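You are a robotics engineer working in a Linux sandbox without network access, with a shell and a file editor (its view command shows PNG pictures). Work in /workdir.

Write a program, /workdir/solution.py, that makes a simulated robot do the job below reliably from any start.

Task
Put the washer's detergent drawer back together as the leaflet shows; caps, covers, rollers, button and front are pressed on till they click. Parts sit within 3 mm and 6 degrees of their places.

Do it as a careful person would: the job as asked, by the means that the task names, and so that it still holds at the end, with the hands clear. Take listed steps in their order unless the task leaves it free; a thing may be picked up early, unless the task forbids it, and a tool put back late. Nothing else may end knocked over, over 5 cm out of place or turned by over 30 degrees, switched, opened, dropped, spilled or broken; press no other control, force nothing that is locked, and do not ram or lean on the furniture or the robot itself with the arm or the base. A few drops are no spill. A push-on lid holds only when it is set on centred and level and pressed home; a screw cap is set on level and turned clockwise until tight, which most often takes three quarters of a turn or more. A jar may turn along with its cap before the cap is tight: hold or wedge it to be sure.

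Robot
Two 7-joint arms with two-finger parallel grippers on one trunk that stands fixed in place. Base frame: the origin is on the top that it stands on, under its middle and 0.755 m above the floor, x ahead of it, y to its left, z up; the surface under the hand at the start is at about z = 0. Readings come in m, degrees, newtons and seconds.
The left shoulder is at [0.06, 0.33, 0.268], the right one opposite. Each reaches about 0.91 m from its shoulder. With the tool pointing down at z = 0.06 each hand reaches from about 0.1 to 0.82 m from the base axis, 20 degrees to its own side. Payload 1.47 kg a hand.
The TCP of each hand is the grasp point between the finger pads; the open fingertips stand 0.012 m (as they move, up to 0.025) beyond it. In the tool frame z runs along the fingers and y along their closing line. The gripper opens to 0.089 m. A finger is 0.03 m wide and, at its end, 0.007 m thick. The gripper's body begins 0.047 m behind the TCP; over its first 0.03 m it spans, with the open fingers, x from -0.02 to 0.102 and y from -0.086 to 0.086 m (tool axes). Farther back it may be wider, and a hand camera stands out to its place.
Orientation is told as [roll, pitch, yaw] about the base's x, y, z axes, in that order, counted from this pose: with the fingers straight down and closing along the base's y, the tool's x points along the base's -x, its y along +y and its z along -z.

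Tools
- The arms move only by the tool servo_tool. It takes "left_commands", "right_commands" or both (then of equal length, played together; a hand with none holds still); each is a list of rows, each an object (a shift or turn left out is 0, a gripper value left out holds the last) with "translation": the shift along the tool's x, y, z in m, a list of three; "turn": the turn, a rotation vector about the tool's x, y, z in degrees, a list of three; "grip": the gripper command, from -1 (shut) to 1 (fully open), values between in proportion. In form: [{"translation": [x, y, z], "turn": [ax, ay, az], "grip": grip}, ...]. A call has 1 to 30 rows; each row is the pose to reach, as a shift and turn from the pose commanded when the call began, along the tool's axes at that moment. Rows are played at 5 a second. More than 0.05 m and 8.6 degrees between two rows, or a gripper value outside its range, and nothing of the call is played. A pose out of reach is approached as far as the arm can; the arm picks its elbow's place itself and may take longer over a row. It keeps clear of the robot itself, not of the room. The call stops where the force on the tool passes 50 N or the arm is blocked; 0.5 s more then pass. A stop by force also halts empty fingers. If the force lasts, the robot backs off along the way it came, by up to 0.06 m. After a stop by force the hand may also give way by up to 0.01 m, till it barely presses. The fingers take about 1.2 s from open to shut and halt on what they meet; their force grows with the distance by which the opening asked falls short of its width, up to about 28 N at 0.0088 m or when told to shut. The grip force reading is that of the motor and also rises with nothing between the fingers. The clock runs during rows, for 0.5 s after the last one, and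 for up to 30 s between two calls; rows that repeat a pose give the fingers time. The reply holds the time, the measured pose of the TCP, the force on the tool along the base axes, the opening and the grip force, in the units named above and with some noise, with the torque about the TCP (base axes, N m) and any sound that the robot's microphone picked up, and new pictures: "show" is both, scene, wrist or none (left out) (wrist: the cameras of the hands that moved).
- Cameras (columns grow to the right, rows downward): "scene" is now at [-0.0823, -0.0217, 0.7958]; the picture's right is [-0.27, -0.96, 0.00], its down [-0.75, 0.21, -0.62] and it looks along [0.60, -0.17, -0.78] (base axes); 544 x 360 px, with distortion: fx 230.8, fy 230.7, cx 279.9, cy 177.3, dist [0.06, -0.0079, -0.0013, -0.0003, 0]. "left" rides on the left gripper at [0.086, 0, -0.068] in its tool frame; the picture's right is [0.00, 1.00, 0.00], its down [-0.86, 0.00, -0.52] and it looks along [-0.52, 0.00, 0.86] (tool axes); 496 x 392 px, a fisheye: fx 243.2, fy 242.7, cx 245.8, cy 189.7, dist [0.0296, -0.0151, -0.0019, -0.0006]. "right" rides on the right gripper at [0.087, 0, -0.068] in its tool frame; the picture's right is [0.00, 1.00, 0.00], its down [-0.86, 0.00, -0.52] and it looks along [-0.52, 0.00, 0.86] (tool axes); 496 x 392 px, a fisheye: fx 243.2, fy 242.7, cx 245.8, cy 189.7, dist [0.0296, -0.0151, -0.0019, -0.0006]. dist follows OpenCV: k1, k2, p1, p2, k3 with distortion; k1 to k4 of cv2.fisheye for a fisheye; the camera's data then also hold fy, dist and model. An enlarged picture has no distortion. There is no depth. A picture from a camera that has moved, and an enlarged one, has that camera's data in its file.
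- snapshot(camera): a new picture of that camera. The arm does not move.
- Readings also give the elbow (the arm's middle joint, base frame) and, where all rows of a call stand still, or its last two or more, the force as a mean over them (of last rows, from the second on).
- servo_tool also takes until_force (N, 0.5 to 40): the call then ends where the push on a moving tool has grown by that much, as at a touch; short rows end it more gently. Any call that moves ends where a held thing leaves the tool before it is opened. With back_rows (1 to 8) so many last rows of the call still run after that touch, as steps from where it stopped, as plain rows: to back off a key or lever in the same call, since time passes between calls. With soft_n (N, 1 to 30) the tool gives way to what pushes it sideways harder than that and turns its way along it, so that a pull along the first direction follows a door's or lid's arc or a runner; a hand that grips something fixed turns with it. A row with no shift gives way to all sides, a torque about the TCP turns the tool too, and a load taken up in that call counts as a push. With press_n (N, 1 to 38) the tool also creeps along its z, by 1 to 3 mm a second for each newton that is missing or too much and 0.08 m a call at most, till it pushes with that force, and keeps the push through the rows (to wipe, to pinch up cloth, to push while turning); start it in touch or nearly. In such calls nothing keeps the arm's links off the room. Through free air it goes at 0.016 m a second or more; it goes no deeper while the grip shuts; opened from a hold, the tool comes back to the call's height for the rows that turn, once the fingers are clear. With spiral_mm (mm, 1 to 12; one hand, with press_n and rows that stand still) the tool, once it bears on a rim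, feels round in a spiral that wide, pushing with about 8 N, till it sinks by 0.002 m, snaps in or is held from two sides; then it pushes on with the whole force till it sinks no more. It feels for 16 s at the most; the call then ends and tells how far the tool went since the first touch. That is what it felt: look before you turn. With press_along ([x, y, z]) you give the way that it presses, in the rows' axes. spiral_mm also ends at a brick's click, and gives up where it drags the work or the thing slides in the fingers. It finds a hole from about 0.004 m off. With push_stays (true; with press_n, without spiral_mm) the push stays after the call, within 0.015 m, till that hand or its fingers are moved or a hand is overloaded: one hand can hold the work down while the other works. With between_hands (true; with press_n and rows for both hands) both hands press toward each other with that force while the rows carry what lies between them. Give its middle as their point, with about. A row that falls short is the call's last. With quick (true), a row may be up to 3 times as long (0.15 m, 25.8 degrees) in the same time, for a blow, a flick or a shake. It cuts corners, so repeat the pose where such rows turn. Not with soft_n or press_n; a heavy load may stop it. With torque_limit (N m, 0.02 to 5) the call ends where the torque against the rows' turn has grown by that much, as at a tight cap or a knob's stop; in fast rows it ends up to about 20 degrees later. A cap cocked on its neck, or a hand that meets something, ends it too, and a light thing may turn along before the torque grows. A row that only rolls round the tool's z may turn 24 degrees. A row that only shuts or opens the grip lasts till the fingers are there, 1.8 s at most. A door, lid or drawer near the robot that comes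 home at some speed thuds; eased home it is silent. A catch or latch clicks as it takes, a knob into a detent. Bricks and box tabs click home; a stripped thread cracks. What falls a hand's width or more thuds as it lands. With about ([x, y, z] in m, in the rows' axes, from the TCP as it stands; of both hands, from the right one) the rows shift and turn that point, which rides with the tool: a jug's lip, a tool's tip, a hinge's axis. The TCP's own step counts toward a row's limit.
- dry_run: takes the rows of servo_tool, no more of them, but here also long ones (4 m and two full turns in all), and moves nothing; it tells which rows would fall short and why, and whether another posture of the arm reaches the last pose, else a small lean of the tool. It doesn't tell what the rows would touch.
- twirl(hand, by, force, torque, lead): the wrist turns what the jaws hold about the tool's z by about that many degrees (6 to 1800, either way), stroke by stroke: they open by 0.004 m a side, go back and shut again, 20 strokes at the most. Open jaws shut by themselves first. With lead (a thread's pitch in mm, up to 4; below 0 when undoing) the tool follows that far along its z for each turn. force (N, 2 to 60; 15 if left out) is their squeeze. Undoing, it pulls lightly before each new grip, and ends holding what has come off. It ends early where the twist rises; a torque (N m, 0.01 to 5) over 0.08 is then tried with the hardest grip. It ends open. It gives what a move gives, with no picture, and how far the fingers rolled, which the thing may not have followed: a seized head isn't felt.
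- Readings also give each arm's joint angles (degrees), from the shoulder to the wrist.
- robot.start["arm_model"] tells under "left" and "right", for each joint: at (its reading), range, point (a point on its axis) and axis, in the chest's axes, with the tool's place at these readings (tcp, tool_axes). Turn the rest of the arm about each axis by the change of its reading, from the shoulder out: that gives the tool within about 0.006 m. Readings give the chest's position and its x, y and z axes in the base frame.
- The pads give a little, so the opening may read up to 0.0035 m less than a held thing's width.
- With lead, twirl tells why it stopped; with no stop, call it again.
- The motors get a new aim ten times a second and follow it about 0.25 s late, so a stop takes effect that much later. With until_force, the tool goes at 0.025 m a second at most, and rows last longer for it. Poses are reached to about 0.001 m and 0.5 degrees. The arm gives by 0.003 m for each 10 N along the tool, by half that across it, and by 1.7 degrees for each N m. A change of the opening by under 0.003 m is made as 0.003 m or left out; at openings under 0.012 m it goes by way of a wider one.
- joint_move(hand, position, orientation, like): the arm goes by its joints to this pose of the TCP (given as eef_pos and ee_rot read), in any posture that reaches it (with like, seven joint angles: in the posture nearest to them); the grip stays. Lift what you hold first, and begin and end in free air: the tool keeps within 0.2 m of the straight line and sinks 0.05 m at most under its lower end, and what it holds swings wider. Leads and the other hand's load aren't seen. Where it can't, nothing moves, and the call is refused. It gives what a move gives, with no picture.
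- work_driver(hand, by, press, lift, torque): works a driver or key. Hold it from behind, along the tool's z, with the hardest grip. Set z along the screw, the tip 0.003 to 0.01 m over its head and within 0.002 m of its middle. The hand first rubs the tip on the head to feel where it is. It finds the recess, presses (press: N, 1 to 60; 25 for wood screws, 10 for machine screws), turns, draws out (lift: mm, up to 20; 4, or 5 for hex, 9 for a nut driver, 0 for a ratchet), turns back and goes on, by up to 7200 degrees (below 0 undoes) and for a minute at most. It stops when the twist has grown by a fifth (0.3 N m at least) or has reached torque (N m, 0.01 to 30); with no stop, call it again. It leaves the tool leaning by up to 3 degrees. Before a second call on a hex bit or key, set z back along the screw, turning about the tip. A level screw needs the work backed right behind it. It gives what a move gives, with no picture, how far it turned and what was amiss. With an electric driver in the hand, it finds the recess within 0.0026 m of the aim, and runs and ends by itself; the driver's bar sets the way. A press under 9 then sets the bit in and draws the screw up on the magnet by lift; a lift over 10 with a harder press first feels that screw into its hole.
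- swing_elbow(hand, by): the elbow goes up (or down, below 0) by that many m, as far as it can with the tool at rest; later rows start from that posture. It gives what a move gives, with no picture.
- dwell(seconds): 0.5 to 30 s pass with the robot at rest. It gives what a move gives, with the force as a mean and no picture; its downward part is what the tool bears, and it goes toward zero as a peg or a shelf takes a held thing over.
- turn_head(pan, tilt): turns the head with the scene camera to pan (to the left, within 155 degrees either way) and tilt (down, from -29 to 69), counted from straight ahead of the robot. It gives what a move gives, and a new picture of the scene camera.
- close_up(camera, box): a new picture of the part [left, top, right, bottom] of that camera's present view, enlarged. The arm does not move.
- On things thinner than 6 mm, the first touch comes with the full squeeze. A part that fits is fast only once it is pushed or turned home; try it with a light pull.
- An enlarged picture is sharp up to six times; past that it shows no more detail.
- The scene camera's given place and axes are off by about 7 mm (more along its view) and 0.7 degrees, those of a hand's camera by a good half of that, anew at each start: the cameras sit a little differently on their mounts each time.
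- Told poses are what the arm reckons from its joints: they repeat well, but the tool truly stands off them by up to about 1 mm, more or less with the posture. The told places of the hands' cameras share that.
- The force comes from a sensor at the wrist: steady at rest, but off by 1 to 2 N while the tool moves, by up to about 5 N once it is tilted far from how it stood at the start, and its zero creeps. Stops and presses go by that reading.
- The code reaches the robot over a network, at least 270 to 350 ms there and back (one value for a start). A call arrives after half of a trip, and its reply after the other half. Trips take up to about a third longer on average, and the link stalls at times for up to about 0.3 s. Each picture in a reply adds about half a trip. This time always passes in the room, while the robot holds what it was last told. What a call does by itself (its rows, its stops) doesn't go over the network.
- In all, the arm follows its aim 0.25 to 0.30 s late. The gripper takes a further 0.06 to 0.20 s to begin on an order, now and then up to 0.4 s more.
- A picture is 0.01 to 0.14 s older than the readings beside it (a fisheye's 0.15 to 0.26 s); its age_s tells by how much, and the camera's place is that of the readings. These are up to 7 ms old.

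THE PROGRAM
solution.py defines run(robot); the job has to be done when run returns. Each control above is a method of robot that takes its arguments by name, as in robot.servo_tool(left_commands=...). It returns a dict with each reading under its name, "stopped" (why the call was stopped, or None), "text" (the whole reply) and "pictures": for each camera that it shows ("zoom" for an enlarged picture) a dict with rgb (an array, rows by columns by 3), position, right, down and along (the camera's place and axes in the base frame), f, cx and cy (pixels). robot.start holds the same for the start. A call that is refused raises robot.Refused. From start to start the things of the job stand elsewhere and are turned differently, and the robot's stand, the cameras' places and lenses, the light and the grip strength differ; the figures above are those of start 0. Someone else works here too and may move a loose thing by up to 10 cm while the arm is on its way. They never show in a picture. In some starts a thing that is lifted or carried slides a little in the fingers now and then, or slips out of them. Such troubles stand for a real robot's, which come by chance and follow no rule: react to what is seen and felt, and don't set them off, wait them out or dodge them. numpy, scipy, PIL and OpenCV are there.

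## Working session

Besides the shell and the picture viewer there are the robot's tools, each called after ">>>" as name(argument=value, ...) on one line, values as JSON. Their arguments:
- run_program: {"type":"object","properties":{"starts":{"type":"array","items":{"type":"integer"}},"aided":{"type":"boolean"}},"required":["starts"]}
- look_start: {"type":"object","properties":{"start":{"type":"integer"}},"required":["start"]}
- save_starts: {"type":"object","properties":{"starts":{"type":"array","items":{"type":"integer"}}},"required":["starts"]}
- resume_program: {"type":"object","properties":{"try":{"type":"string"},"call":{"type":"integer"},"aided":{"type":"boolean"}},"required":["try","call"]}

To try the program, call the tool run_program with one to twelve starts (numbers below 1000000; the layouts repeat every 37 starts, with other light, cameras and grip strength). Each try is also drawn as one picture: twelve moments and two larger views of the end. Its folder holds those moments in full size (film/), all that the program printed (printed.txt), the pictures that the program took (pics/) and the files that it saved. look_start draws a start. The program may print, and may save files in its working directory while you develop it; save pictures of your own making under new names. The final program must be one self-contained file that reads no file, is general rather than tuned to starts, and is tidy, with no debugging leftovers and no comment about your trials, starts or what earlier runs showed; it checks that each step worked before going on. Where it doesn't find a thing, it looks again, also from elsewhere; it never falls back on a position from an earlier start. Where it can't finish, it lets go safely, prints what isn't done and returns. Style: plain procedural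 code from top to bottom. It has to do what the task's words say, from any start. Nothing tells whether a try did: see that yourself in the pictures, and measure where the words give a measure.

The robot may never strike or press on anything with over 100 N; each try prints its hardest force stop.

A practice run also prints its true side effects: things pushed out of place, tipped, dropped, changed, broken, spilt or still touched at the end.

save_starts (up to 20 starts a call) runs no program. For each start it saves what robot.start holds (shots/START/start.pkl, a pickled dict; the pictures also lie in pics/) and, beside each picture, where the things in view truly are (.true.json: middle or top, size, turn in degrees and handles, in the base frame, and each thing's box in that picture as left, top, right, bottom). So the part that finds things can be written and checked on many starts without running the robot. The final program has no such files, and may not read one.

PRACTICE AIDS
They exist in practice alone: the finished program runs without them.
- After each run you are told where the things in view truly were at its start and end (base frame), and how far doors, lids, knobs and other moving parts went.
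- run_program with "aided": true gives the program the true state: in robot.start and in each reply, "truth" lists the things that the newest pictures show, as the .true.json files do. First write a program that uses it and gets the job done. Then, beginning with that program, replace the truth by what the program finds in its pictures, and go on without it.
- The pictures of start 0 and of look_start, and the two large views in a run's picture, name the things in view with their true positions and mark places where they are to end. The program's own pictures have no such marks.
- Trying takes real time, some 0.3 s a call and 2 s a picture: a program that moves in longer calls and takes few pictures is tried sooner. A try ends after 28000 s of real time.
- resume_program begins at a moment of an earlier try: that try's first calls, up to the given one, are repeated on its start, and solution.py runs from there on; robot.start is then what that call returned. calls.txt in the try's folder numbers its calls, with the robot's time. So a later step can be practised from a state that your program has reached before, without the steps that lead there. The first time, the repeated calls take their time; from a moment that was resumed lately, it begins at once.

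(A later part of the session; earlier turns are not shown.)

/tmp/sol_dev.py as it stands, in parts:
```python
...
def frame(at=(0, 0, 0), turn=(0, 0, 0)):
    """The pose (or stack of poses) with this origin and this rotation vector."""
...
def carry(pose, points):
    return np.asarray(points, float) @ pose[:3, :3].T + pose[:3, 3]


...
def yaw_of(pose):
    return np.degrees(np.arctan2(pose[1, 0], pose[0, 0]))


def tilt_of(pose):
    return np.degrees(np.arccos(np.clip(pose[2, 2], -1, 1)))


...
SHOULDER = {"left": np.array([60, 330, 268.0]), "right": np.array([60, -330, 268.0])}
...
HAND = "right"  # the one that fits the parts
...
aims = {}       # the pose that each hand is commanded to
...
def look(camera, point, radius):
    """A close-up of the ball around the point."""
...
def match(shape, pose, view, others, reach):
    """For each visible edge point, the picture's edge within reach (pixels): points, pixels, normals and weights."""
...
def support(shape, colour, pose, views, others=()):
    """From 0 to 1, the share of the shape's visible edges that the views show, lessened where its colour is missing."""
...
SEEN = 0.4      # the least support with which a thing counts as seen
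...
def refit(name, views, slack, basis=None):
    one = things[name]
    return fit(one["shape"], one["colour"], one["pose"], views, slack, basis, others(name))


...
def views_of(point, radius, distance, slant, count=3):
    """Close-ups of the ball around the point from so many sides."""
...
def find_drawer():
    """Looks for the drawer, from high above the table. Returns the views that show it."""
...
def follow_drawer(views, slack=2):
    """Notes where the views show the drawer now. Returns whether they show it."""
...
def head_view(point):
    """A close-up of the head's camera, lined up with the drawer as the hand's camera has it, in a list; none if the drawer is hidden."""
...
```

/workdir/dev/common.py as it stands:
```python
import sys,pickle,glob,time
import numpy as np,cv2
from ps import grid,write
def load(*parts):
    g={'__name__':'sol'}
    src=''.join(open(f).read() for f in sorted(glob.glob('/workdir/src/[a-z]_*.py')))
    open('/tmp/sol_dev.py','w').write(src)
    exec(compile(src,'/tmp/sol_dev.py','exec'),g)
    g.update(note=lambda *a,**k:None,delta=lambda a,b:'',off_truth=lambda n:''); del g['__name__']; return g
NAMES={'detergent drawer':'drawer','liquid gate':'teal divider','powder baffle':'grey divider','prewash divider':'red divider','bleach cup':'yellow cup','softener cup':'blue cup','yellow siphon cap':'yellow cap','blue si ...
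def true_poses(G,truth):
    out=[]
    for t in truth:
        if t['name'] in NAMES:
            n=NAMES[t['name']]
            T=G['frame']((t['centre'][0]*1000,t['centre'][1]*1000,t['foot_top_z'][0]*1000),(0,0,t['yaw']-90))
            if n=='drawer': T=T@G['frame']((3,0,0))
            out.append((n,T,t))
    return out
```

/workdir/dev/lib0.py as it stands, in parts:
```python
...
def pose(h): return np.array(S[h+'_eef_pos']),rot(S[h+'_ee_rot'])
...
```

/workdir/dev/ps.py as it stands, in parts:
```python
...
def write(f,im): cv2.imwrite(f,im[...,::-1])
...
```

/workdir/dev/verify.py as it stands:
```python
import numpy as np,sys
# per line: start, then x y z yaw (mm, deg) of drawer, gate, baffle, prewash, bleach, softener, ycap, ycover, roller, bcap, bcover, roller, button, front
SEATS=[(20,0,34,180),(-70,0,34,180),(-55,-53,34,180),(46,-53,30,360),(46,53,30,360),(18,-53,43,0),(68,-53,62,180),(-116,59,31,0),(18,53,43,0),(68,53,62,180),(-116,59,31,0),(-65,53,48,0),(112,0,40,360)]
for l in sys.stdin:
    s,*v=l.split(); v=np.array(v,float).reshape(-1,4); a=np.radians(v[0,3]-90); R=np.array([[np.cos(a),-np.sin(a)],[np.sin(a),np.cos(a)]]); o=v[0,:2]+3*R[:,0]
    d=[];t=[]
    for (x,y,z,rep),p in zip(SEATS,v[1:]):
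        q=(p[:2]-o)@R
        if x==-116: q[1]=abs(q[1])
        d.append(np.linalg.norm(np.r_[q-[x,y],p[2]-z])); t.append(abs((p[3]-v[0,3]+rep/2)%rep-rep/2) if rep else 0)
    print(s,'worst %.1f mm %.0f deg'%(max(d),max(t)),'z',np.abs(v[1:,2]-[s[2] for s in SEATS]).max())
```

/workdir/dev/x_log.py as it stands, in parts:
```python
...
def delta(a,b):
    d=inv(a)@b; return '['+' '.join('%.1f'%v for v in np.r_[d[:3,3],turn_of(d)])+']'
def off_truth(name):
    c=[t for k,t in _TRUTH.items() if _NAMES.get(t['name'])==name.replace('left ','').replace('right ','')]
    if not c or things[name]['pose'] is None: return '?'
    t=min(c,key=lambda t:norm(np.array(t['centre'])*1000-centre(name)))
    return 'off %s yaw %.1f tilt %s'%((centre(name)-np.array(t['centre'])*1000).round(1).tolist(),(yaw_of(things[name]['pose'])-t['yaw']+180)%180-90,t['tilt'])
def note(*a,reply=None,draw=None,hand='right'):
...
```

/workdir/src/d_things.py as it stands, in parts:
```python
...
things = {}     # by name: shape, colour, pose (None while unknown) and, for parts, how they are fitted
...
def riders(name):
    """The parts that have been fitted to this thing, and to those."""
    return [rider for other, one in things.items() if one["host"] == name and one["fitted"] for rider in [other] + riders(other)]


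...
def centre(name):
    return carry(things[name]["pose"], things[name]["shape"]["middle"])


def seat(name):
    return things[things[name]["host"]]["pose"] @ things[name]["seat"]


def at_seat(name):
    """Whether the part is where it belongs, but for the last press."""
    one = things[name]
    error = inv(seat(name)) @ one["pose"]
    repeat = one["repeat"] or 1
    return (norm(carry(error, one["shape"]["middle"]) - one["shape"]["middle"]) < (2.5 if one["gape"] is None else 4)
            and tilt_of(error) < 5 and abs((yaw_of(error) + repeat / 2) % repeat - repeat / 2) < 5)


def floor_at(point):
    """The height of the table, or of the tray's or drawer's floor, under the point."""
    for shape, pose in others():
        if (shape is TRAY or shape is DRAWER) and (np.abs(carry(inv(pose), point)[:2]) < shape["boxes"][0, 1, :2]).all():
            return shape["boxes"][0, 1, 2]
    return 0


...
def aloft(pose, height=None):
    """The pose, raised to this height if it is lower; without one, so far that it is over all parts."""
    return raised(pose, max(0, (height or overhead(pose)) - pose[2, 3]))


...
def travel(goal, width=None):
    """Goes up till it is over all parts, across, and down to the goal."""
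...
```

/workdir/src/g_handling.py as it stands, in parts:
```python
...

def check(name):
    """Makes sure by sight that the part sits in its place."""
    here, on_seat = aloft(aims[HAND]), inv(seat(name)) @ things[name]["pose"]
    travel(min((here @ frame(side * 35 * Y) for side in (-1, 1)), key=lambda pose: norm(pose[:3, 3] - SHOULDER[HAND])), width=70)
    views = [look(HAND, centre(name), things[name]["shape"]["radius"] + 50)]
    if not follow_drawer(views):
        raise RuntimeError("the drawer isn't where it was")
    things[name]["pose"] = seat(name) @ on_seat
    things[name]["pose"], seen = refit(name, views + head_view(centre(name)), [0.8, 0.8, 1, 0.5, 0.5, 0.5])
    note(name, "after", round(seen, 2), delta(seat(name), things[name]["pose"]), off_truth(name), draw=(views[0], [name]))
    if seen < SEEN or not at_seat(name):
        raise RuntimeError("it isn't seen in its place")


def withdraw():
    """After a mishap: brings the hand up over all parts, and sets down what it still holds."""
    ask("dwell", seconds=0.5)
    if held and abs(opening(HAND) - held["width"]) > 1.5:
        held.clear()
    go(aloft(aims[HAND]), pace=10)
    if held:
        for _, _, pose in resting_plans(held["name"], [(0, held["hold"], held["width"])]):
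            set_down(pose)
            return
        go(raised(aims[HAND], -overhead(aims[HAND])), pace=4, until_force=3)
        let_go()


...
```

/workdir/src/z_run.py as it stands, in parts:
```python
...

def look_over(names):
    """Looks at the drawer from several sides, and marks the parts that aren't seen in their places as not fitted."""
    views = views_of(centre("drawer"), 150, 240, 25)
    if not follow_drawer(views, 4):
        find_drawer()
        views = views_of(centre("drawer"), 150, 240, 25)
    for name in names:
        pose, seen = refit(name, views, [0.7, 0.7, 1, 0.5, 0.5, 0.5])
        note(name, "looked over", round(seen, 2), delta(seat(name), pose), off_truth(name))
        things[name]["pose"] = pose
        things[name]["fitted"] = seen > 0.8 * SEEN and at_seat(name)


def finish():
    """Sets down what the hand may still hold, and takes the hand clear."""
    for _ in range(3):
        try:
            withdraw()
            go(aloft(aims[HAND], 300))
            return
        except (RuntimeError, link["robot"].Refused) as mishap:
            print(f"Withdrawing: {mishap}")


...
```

```bash
cd /workdir; python3 dev/verify.py <<'EOF'
2997 540 -167 24 110 562 -159 34 110 477 -190 34 110 509 -234 34 110 604 -200 30 110 568 -100 30 110 578 -209 43 0 625 -192 62 110 454 -261 31 0 542 -110 43 0 588 -93 62 110 414 -150 31 0 464 -138 48 0 648 -128 40 110
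3001 514 -227 24 95 537 -225 34 95 448 -233 34 95 468 -284 34 95 567 -276 30 95 558 -170 30 95 539 -278 43 0 589 -274 62 95 407 -296 31 0 530 -173 43 0 580 -168 62 95 396 -178 31 0 448 -179 48 0 629 -216 40 95
3006 518 -171 24 78 540 -176 34 78 452 -157 34 78 456 -212 34 78 555 -233 30 78 576 -129 30 78 527 -227 43 0 576 -238 62 78 395 -205 31 0 549 -123 43 0 598 -134 62 78 420 -90 31 0 468 -106 48 0 630 -195 40 78
3010 518 -163 24 100 540 -159 34 100 452 -175 34 100 476 -224 34 100 574 -206 30 100 557 -102 30 100 547 -211 43 0 596 -202 62 100 417 -241 31 0 529 -107 43 0 578 -98 62 100 396 -125 31 0 447 -122 48 0 631 -142 40 100
3012 524 -213 24 100 547 -210 34 100 458 -225 34 100 482 -274 34 100 581 -257 30 100 563 -153 30 100 554 -262 43 0 603 -253 62 100 423 -291 31 0 535 -158 43 0 584 -149 62 100 403 -175 31 0 454 -172 48 0 638 -193 40 100
3014 540 -180 24 94 563 -178 34 94 474 -184 34 94 492 -235 34 94 593 -229 30 94 586 -123 30 94 565 -231 43 0 615 -228 62 94 432 -246 31 0 558 -125 43 0 608 -122 62 94 424 -128 31 0 475 -131 48 0 655 -172 40 94
3017 520 -179 24 83 543 -183 34 83 453 -171 34 83 461 -226 34 83 561 -238 30 82 575 -133 30 83 534 -234 43 0 583 -241 62 82 415 -107 31 0 547 -129 43 0 597 -136 62 83 400 -224 31 0 465 -119 48 0 634 -194 40 83
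3021 591 -203 24 120 611 -192 34 120 533 -236 34 120 572 -275 34 120 659 -224 30 120 607 -132 30 120 635 -238 43 0 678 -213 62 120 464 -208 31 0 583 -146 43 0 626 -121 62 120 523 -311 31 0 511 -188 48 0 691 -146 40 120
3023 565 -170 24 88 588 -171 34 88 498 -167 34 -92 511 -220 34 87 613 -226 30 87 616 -119 30 88 585 -224 43 0 635 -227 62 87 450 -224 31 0 588 -118 43 0 638 -120 62 88 455 -106 31 0 505 -114 48 0 680 -175 40 88
3030 574 -134 24 119 594 -123 34 119 515 -166 34 119 554 -205 34 119 643 -156 30 119 591 -64 30 119 618 -170 43 0 662 -145 62 119 446 -137 31 0 567 -77 43 0 611 -53 62 119 504 -240 31 0 494 -118 48 0 674 -78 40 119
3031 593 -163 24 91 616 -162 34 91 525 -165 34 91 542 -217 34 91 643 -214 30 91 640 -109 30 91 615 -215 43 0 665 -214 62 91 481 -225 31 0 612 -109 43 0 662 -108 62 91 478 -107 31 0 529 -112 48 0 708 -160 40 91
3033 585 -233 24 81 608 -236 34 80 520 -221 34 81 526 -276 34 81 625 -292 30 80 643 -188 30 81 597 -288 43 0 647 -296 62 80 464 -272 31 0 615 -184 43 0 665 -191 62 81 484 -156 31 0 533 -170 48 0 699 -251 40 81
EOF
ls runs/037_start3006/pics | wc -l; ls runs/037_start3006/pics | grep png | sed -n '110,150p' | tr '\n' ' '; sed -n '395,440p' runs/037_start3006/calls.txt | tr '\n' ';'
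```

```text
2997 worst 0.6 mm 0 deg z 0.0
3001 worst 1.2 mm 0 deg z 0.0
3006 worst 1.0 mm 0 deg z 0.0
3010 worst 1.6 mm 0 deg z 0.0
3012 worst 1.1 mm 0 deg z 0.0
3014 worst 1.5 mm 0 deg z 0.0
3017 worst 1.3 mm 1 deg z 0.0
3021 worst 1.1 mm 0 deg z 0.0
3023 worst 1.8 mm 1 deg z 0.0
3030 worst 1.0 mm 0 deg z 0.0
3031 worst 1.4 mm 0 deg z 0.0
3033 worst 1.9 mm 1 deg z 0.0
362
403_zoom.png 405_zoom.png 408_zoom.png 415_zoom.png 417_zoom.png 418_zoom.png 419_zoom.png 435_zoom.png 436_zoom.png 438_zoom.png 440_zoom.png 447_zoom.png 449_zoom.png 450_zoom.png 451_zoom.png 467_zoom.png 468_zoom.png 472_zoom.png 474_zoom.png 476_zoom.png 479_zoom.png 482_zoom.png 486_zoom.png 488_zoom.png 490_zoom.png 493_zoom.png 496_zoom.png 500_zoom.png 502_zoom.png 504_zoom.png 507_zoom.png 510_zoom.png 514_zoom.png 516_zoom.png 518_zoom.png 521_zoom.png 524_zoom.png 528_zoom.png 530_zoom.png 532_zoom.png 535_zoom.png 395 769.4 s servo_tool;396 769.8 s close_up;397 772.3 s servo_tool;398 774.1 s servo_tool;399 776.4 s servo_tool;400 778.7 s servo_tool;401 781.4 s servo_tool;402 785.3 s servo_tool;403 785.7 s close_up;404 787.5 s servo_tool;405 787.8 s close_up;406 788.4 s close_up;407 789.2 s close_up;408 791.9 s servo_tool;409 793.2 s servo_tool;410 795.2 s servo_tool;411 798.1 s servo_tool;412 799.8 s servo_tool;413 801.3 s servo_tool;414 802.6 s servo_tool;415 804.7 s servo_tool;416 807.3 s servo_tool;417 809.0 s servo_tool;418 810.7 s servo_tool;419 812.4 s servo_tool;420 814.5 s servo_tool;421 815.7 s servo_tool;422 816.1 s close_up;423 816.7 s close_up;424 818.7 s dwell;425 820.0 s servo_tool;426 822.7 s servo_tool;427 823.1 s close_up;428 825.3 s servo_tool;429 825.7 s close_up;430 829.4 s servo_tool;431 829.8 s close_up;432 835.0 s servo_tool;433 836.5 s servo_tool;434 836.9 s close_up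;435 868.3 s servo_tool;436 868.6 s close_up;437 870.3 s dwell;438 871.6 s servo_tool;439 875.1 s servo_tool;440 875.5 s close_up;
```

View /workdir/runs/037_start3006/film.png

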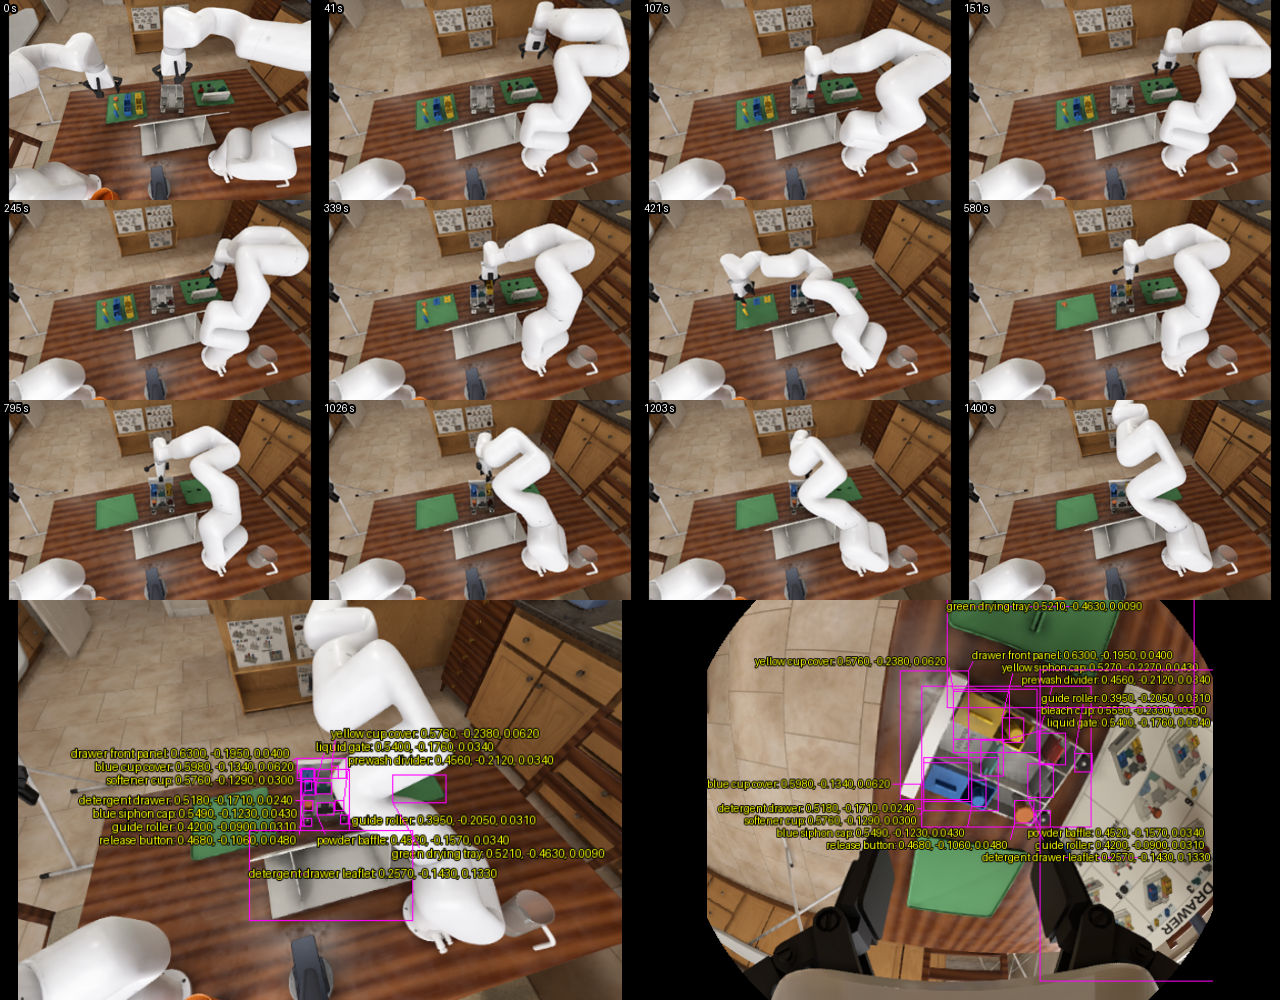

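```bash
cd /workdir/runs/037_start3006; grep -n close_up calls.txt | wc -l; ls pics/*_zoom.png | wc -l; python3 - <<'EOF'
import glob,cv2,numpy as np
ps=sorted(glob.glob('pics/*_zoom.png')); cs=[l.split()[0] for l in open('calls.txt') if 'close_up' in l]
m=dict(zip(cs,ps)); ims=[]
for c in ['422','423','434','436']:
    print(c,m[c]); im=cv2.resize(cv2.imread(m[c]),(420,420),interpolation=cv2.INTER_AREA); ims.append(im)
cv2.imwrite('/workdir/dev/a.png',np.hstack(ims))
EOF
```

```text
177
177
422 pics/467_zoom.png
423 pics/468_zoom.png
434 pics/479_zoom.png
436 pics/482_zoom.png
```

View /workdir/dev/a.png

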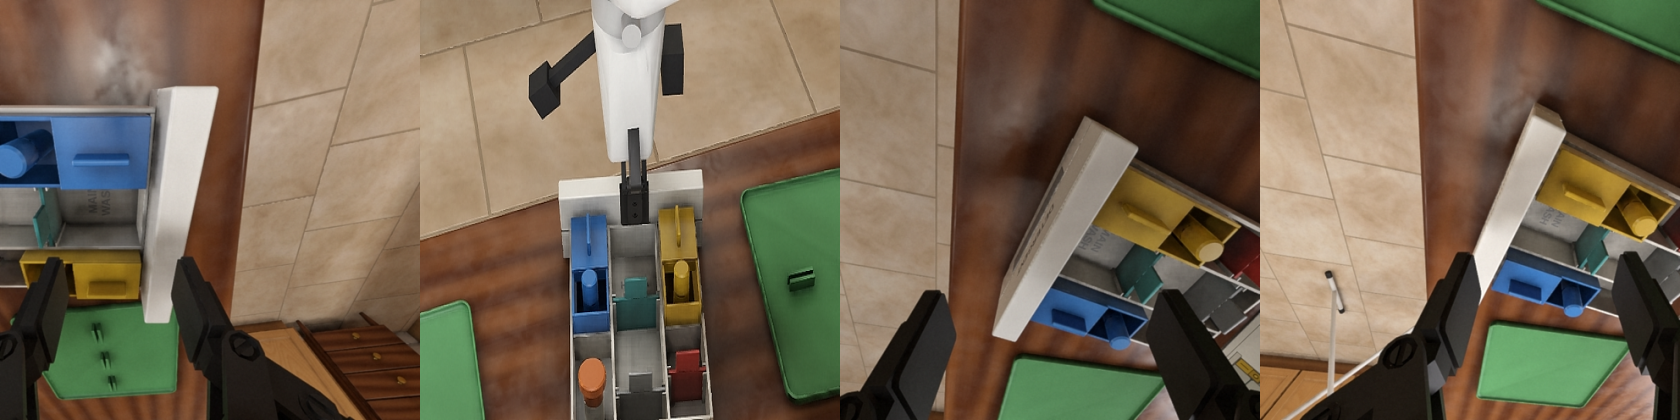

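```bash
cd /workdir; for d in runs/033_start* runs/034_start{0,14,8} runs/035_start{5,29}; do grep -B2 "front after" $d/log.txt | tail -3 | cut -d' ' -f3- | cut -c1-60 | tr '\n' '|'; echo; done; cat dev/x_resume.py; cat dev/rp.py | head -30
```

```text
drawer 0.7 [0.5 -0.0 -0.3 -0.3 0.1 0.1]|head 0.7 [-0.0 0.0 0.0 -0.0 -0.1 0.0]|front after 0.89 [0.1 -0.3 -0.8 0.0 -0.3 -0.2] ? <d45>|
drawer 0.67 [-1.0 -0.3 -0.5 -0.1 0.1 -0.3]|head 0.8 [0.0 0.0 -0.0 -0.1 0.0 -0.0]|front after 0.88 [1.5 0.0 -3.0 -0.1 -0.2 0.0] ? <d44>|
drawer 0.57 [-0.8 -0.3 -0.8 -0.1 0.1 -0.5]|head 0.78 [-0.0 0.0 0.0 -0.1 0.0 -0.0]|front after 0.84 [0.7 0.7 -1.1 -0.2 0.1 0.5] ? <d49>|
drawer 0.78 [-0.0 0.0 0.2 -0.0 0.1 -0.0]|head 0.83 [-0.0 0.0 0.0 0.0 0.0 -0.0]|front after 0.86 [0.7 0.1 -1.4 0.2 -0.1 -0.1] ? <d43>|
drawer 0.68 [0.4 0.1 0.0 -0.1 0.1 0.3]|head 0.77 [0.0 0.0 0.0 0.0 -0.0 0.0]|front after 0.81 [-0.0 -0.7 -0.1 0.0 -0.0 -0.3] ? <d48>|
drawer 0.85 [-0.9 0.4 -0.3 0.0 0.0 0.0]|head 0.82 [0.0 0.0 -0.0 -0.0 0.0 -0.0]|front after 0.86 [-0.7 -0.4 -0.5 0.3 0.7 -0.2] ? <d48>|
drawer 0.51 [1.7 -0.5 -0.5 -0.2 -0.0 1.0]|head 0.67 [0.0 0.0 0.0 0.1 -0.0 0.0]|front after 0.88 [-0.9 -1.4 0.3 -0.0 -0.1 -1.0] ? <d43>|
drawer 0.68 [0.5 -0.0 -0.6 0.1 0.1 -0.1]|head 0.93 [-0.0 0.0 0.0 0.0 -0.0 0.0]|front after 0.72 [-0.0 0.2 0.5 -0.2 0.1 -0.2] ? <d43>|
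drawer 0.84 [-1.0 -0.0 -0.9 -0.3 0.1 0.1]|head 0.85 [0.0 0.0 0.0 -0.1 0.0 -0.0]|front after 0.76 [0.8 -0.3 -2.0 -0.1 -0.3 -0.2] ? <d45>|
drawer 0.56 [1.1 -1.2 -0.0 -0.2 0.1 0.1]|head 0.85 [0.0 0.0 0.0 0.1 0.0 -0.0]|front after 0.8 [-0.2 -0.2 -0.4 0.0 0.4 -0.1] ? <d45>|
drawer 0.64 [0.1 0.2 0.3 -0.1 -0.1 0.3]|head 0.8 [0.0 0.0 0.0 0.0 0.0 -0.0]|front after 0.87 [-0.5 -0.6 -1.5 0.1 0.8 -0.1] ? <d44>|
drawer 0.7 [-1.1 -0.2 -0.8 -0.0 0.1 -0.0]|head 0.86 [0.0 -0.0 0.0 -0.0 0.0 0.0]|front after 0.87 [0.3 0.0 -0.2 0.3 -0.2 -0.0] ? <d44>|
drawer 0.74 [0.5 0.1 0.0 0.0 0.1 0.1]|head 0.82 [-0.0 -0.0 0.0 0.1 -0.0 -0.0]|front after 0.88 [-0.5 0.1 0.1 -0.3 -0.3 -0.2] off [-0.1, -0|
drawer 0.56 [-0.6 -0.4 -0.7 0.0 0.1 -0.5]|head 0.82 [0.0 -0.0 0.0 -0.1 0.0 0.0]|front after 0.94 [1.8 0.8 -3.0 -0.4 -0.1 0.0] off [1.3, 0.6,|
drawer 0.61 [1.9 -0.0 0.1 -0.3 -0.0 0.1]|head 0.82 [0.0 -0.0 0.0 0.1 -0.1 0.0]|front after 0.81 [0.0 -0.1 -0.8 0.2 0.2 -0.2] off [0.3, 0.2,|
drawer 0.65 [-0.5 0.3 -0.4 -0.0 -0.1 0.0]|head 0.71 [0.0 0.0 0.0 -0.0 -0.0 0.0]|front after 0.88 [1.1 -0.2 -2.9 0.1 -0.0 -0.2] off [-0.3, 1.|
drawer 0.6 [-0.4 0.3 0.0 -0.1 0.0 0.1]|head 0.84 [0.0 0.0 -0.0 -0.0 -0.0 0.0]|front after 0.84 [0.0 -0.5 -1.1 -0.1 0.3 -0.1] off [-0.9, -1|

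_connect=connect
def connect(robot):
    pics=dict(robot.start.get('pictures') or {})
    for cam in ('left','right'):
        if cam not in pics: pics.update(robot.snapshot(camera=cam)['pictures'])
    class R:
        start=dict(robot.start,pictures=pics)
        def __getattr__(s,n): return getattr(robot,n)
    _connect(R())
"""replay a run's calls with the current sources; stops at call N and hands over"""
from common import *
class Done(BaseException): pass
class Refused(Exception): pass
def zooms(run):
    start,calls=pickle.load(open(f'../runs/{run}/calls.pkl','rb'))[:2]
    return start,calls
def pic(calls,i):
    r=calls[i-1][2]; return np.asarray(list(r['pictures'].values())[0]['rgb'])
if __name__=='__main__':
    ims=[];lab=[]
    for a in sys.argv[2:]:
        d,*idx=a.split(':'); s,c=zooms(d)
        for i in idx:
            im=cv2.imread(f'../runs/{d}/d{int(i[1:]):03d}.png')[...,::-1] if i[0]=='d' else pic(c,int(i))
            ims.append(cv2.resize(im,(400,400),interpolation=cv2.INTER_AREA)); lab.append(f'{d[-4:]} {i}')
    write('a.png',grid(ims,int(sys.argv[1]),lab))
```

```bash
cd /workdir; python3 - <<'EOF'
import glob,re,numpy as np
S={}
for p in glob.glob('runs/03[345]_start*/log.txt'):
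    for l in open(p):
        m=re.match(r'\d+ \d+ (.*) (after|looked over) ([\d.]+) \[([^\]]*)\]',l)
        if m:
            v=np.array(m[4].split(),float); S.setdefault((m[1].split()[-1],m[2]),[]).append((float(m[3]),np.linalg.norm(v[:3]),np.hypot(v[3],v[4]),abs(v[2])))
for k in sorted(S):
    a=np.array(S[k]); print(k,len(a),'seen min %.2f'%a[:,0].min(),'dist med %.1f top'%np.median(a[:,1]),np.sort(a[:,1])[-3:].round(1),'tilt max %.1f'%a[:,2].max())
EOF
```

```text
('button', 'after') 19 seen min 0.67 dist med 0.4 top [0.6 0.6 0.6] tilt max 0.7
('button', 'looked over') 15 seen min 0.71 dist med 0.5 top [0.7 0.7 0.8] tilt max 0.7
('cap', 'after') 40 seen min 0.71 dist med 1.3 top [2.1 2.4 2.8] tilt max 0.9
('cap', 'looked over') 30 seen min 0.70 dist med 0.7 top [1.4 1.4 1.5] tilt max 1.9
('cover', 'after') 39 seen min 0.60 dist med 1.4 top [2.1 2.2 2.9] tilt max 2.0
('cover', 'looked over') 30 seen min 0.58 dist med 0.9 top [1.3 1.4 1.4] tilt max 3.1
('cup', 'after') 40 seen min 0.73 dist med 0.4 top [0.9 0.9 1. ] tilt max 0.6
('cup', 'looked over') 30 seen min 0.50 dist med 1.0 top [2.1 2.1 2.6] tilt max 1.8
('divider', 'after') 60 seen min 0.65 dist med 0.8 top [1.2 1.5 1.6] tilt max 1.4
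('divider', 'looked over') 45 seen min 0.69 dist med 0.8 top [1.4 1.5 1.7] tilt max 1.6
('front', 'after') 18 seen min 0.72 dist med 1.1 top [3.1 3.4 3.6] tilt max 0.8
('front', 'looked over') 15 seen min 0.69 dist med 0.9 top [1.3 1.3 1.6] tilt max 0.8
('roller', 'after') 38 seen min 0.67 dist med 0.3 top [0.5 0.6 0.8] tilt max 0.4
('roller', 'looked over') 30 seen min 0.61 dist med 0.3 top [0.6 0.6 0.9] tilt max 0.5
```

```bash
cd /workdir; grep -h -E "cup looked over" runs/03[345]_start*/log.txt | awk '{print $7,$8,$9,$10,$11,$12,$13}' | sort -k4,4n | sed -n '1,3p;28,30p'; python3 - <<'EOF'
p='src/g_handling.py'; s=open(p).read()
old=s[s.index('def check('):s.index('def withdraw(')]
new='''def drawer_views():
    """Views of the whole drawer from several sides; its place is noted anew from them."""
    views = views_of(centre("drawer"), 150, 240, 25)
    if not follow_drawer(views, 4):
        find_drawer()
        views = views_of(centre("drawer"), 150, 240, 25)
    return views


def seen_in_place(name, pose, views, enough):
    """Measures the part near this pose. Returns whether the views show it on its seat with enough support."""
    things[name]["pose"] = pose
    things[name]["pose"], seen = refit(name, views, [0.8, 0.8, 1, 0.5, 0.5, 0.5])
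    note(name, "after", round(seen, 2), delta(seat(name), things[name]["pose"]), len(views), off_truth(name), draw=(views[0], [name]))
    return seen > enough and at_seat(name)


def check(name):
    """Makes sure by sight that the part sits in its place: at a glance or, if that leaves a doubt, from several sides."""
    here, on_seat = aloft(aims[HAND]), inv(seat(name)) @ things[name]["pose"]
    travel(min((here @ frame(side * 35 * Y) for side in (-1, 1)), key=lambda pose: norm(pose[:3, 3] - SHOULDER[HAND])), width=70)
    views = [look(HAND, centre(name), things[name]["shape"]["radius"] + 50)]
    if not (follow_drawer(views) and seen_in_place(name, seat(name) @ on_seat, views + head_view(centre(name)), SEEN)):
        views = drawer_views()
        if not seen_in_place(name, seat(name) @ on_seat, views, SEEN):
            raise RuntimeError("it isn't seen in its place")


'''
open(p,'w').write(s.replace(old,new))
p='src/z_run.py'; s=open(p).read()
old=s[s.index('def look_over('):s.index('def finish(')]
new='''def look_over(names):
    """Looks at the drawer from several sides, and marks the parts that aren't seen in their places as not fitted."""
    views = drawer_views()
    for name in names:
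        things[name]["fitted"] = seen_in_place(name, things[name]["pose"], views, 0.8 * SEEN)


'''
open(p,'w').write(s.replace(old,new))
p='src/d_things.py'; s=open(p).read()
old=s[s.index('def at_seat('):s.index('def floor_at(')]
new='''def at_seat(name):
    """Whether the part is where it belongs, but for the last press and the error of seeing it under other parts."""
    one = things[name]
    error = inv(seat(name)) @ one["pose"]
    repeat, allowed = one["repeat"] or 1, 2.5 if one["gape"] is None and not riders(name) else 4
    return (norm(carry(error, one["shape"]["middle"]) - one["shape"]["middle"]) < allowed
            and tilt_of(error) < 5 and abs((yaw_of(error) + repeat / 2) % repeat - repeat / 2) < 5)


'''
open(p,'w').write(s.replace(old,new))
EOF
cat dev/build.sh; sh dev/build.sh
```

```text
0.74 [-0.7 0.1 -0.4 -0.5 0.6 0.7]
0.71 [0.2 0.4 -0.3 -0.3 0.4 0.2]
0.77 [-0.9 0.1 -0.1 -0.4 0.5 -0.1]
0.59 [2.1 0.1 1.5 -0.4 -1.4 -0.5]
0.61 [1.3 -0.3 1.5 -0.1 -1.8 -0.7]
0.65 [1.3 0.4 1.6 1.1 -1.0 0.3]
#!/bin/sh
cd /workdir; cat src/[a-z]_*.py dev/x_log.py $1 > solution.py; python3 -m py_compile solution.py
```

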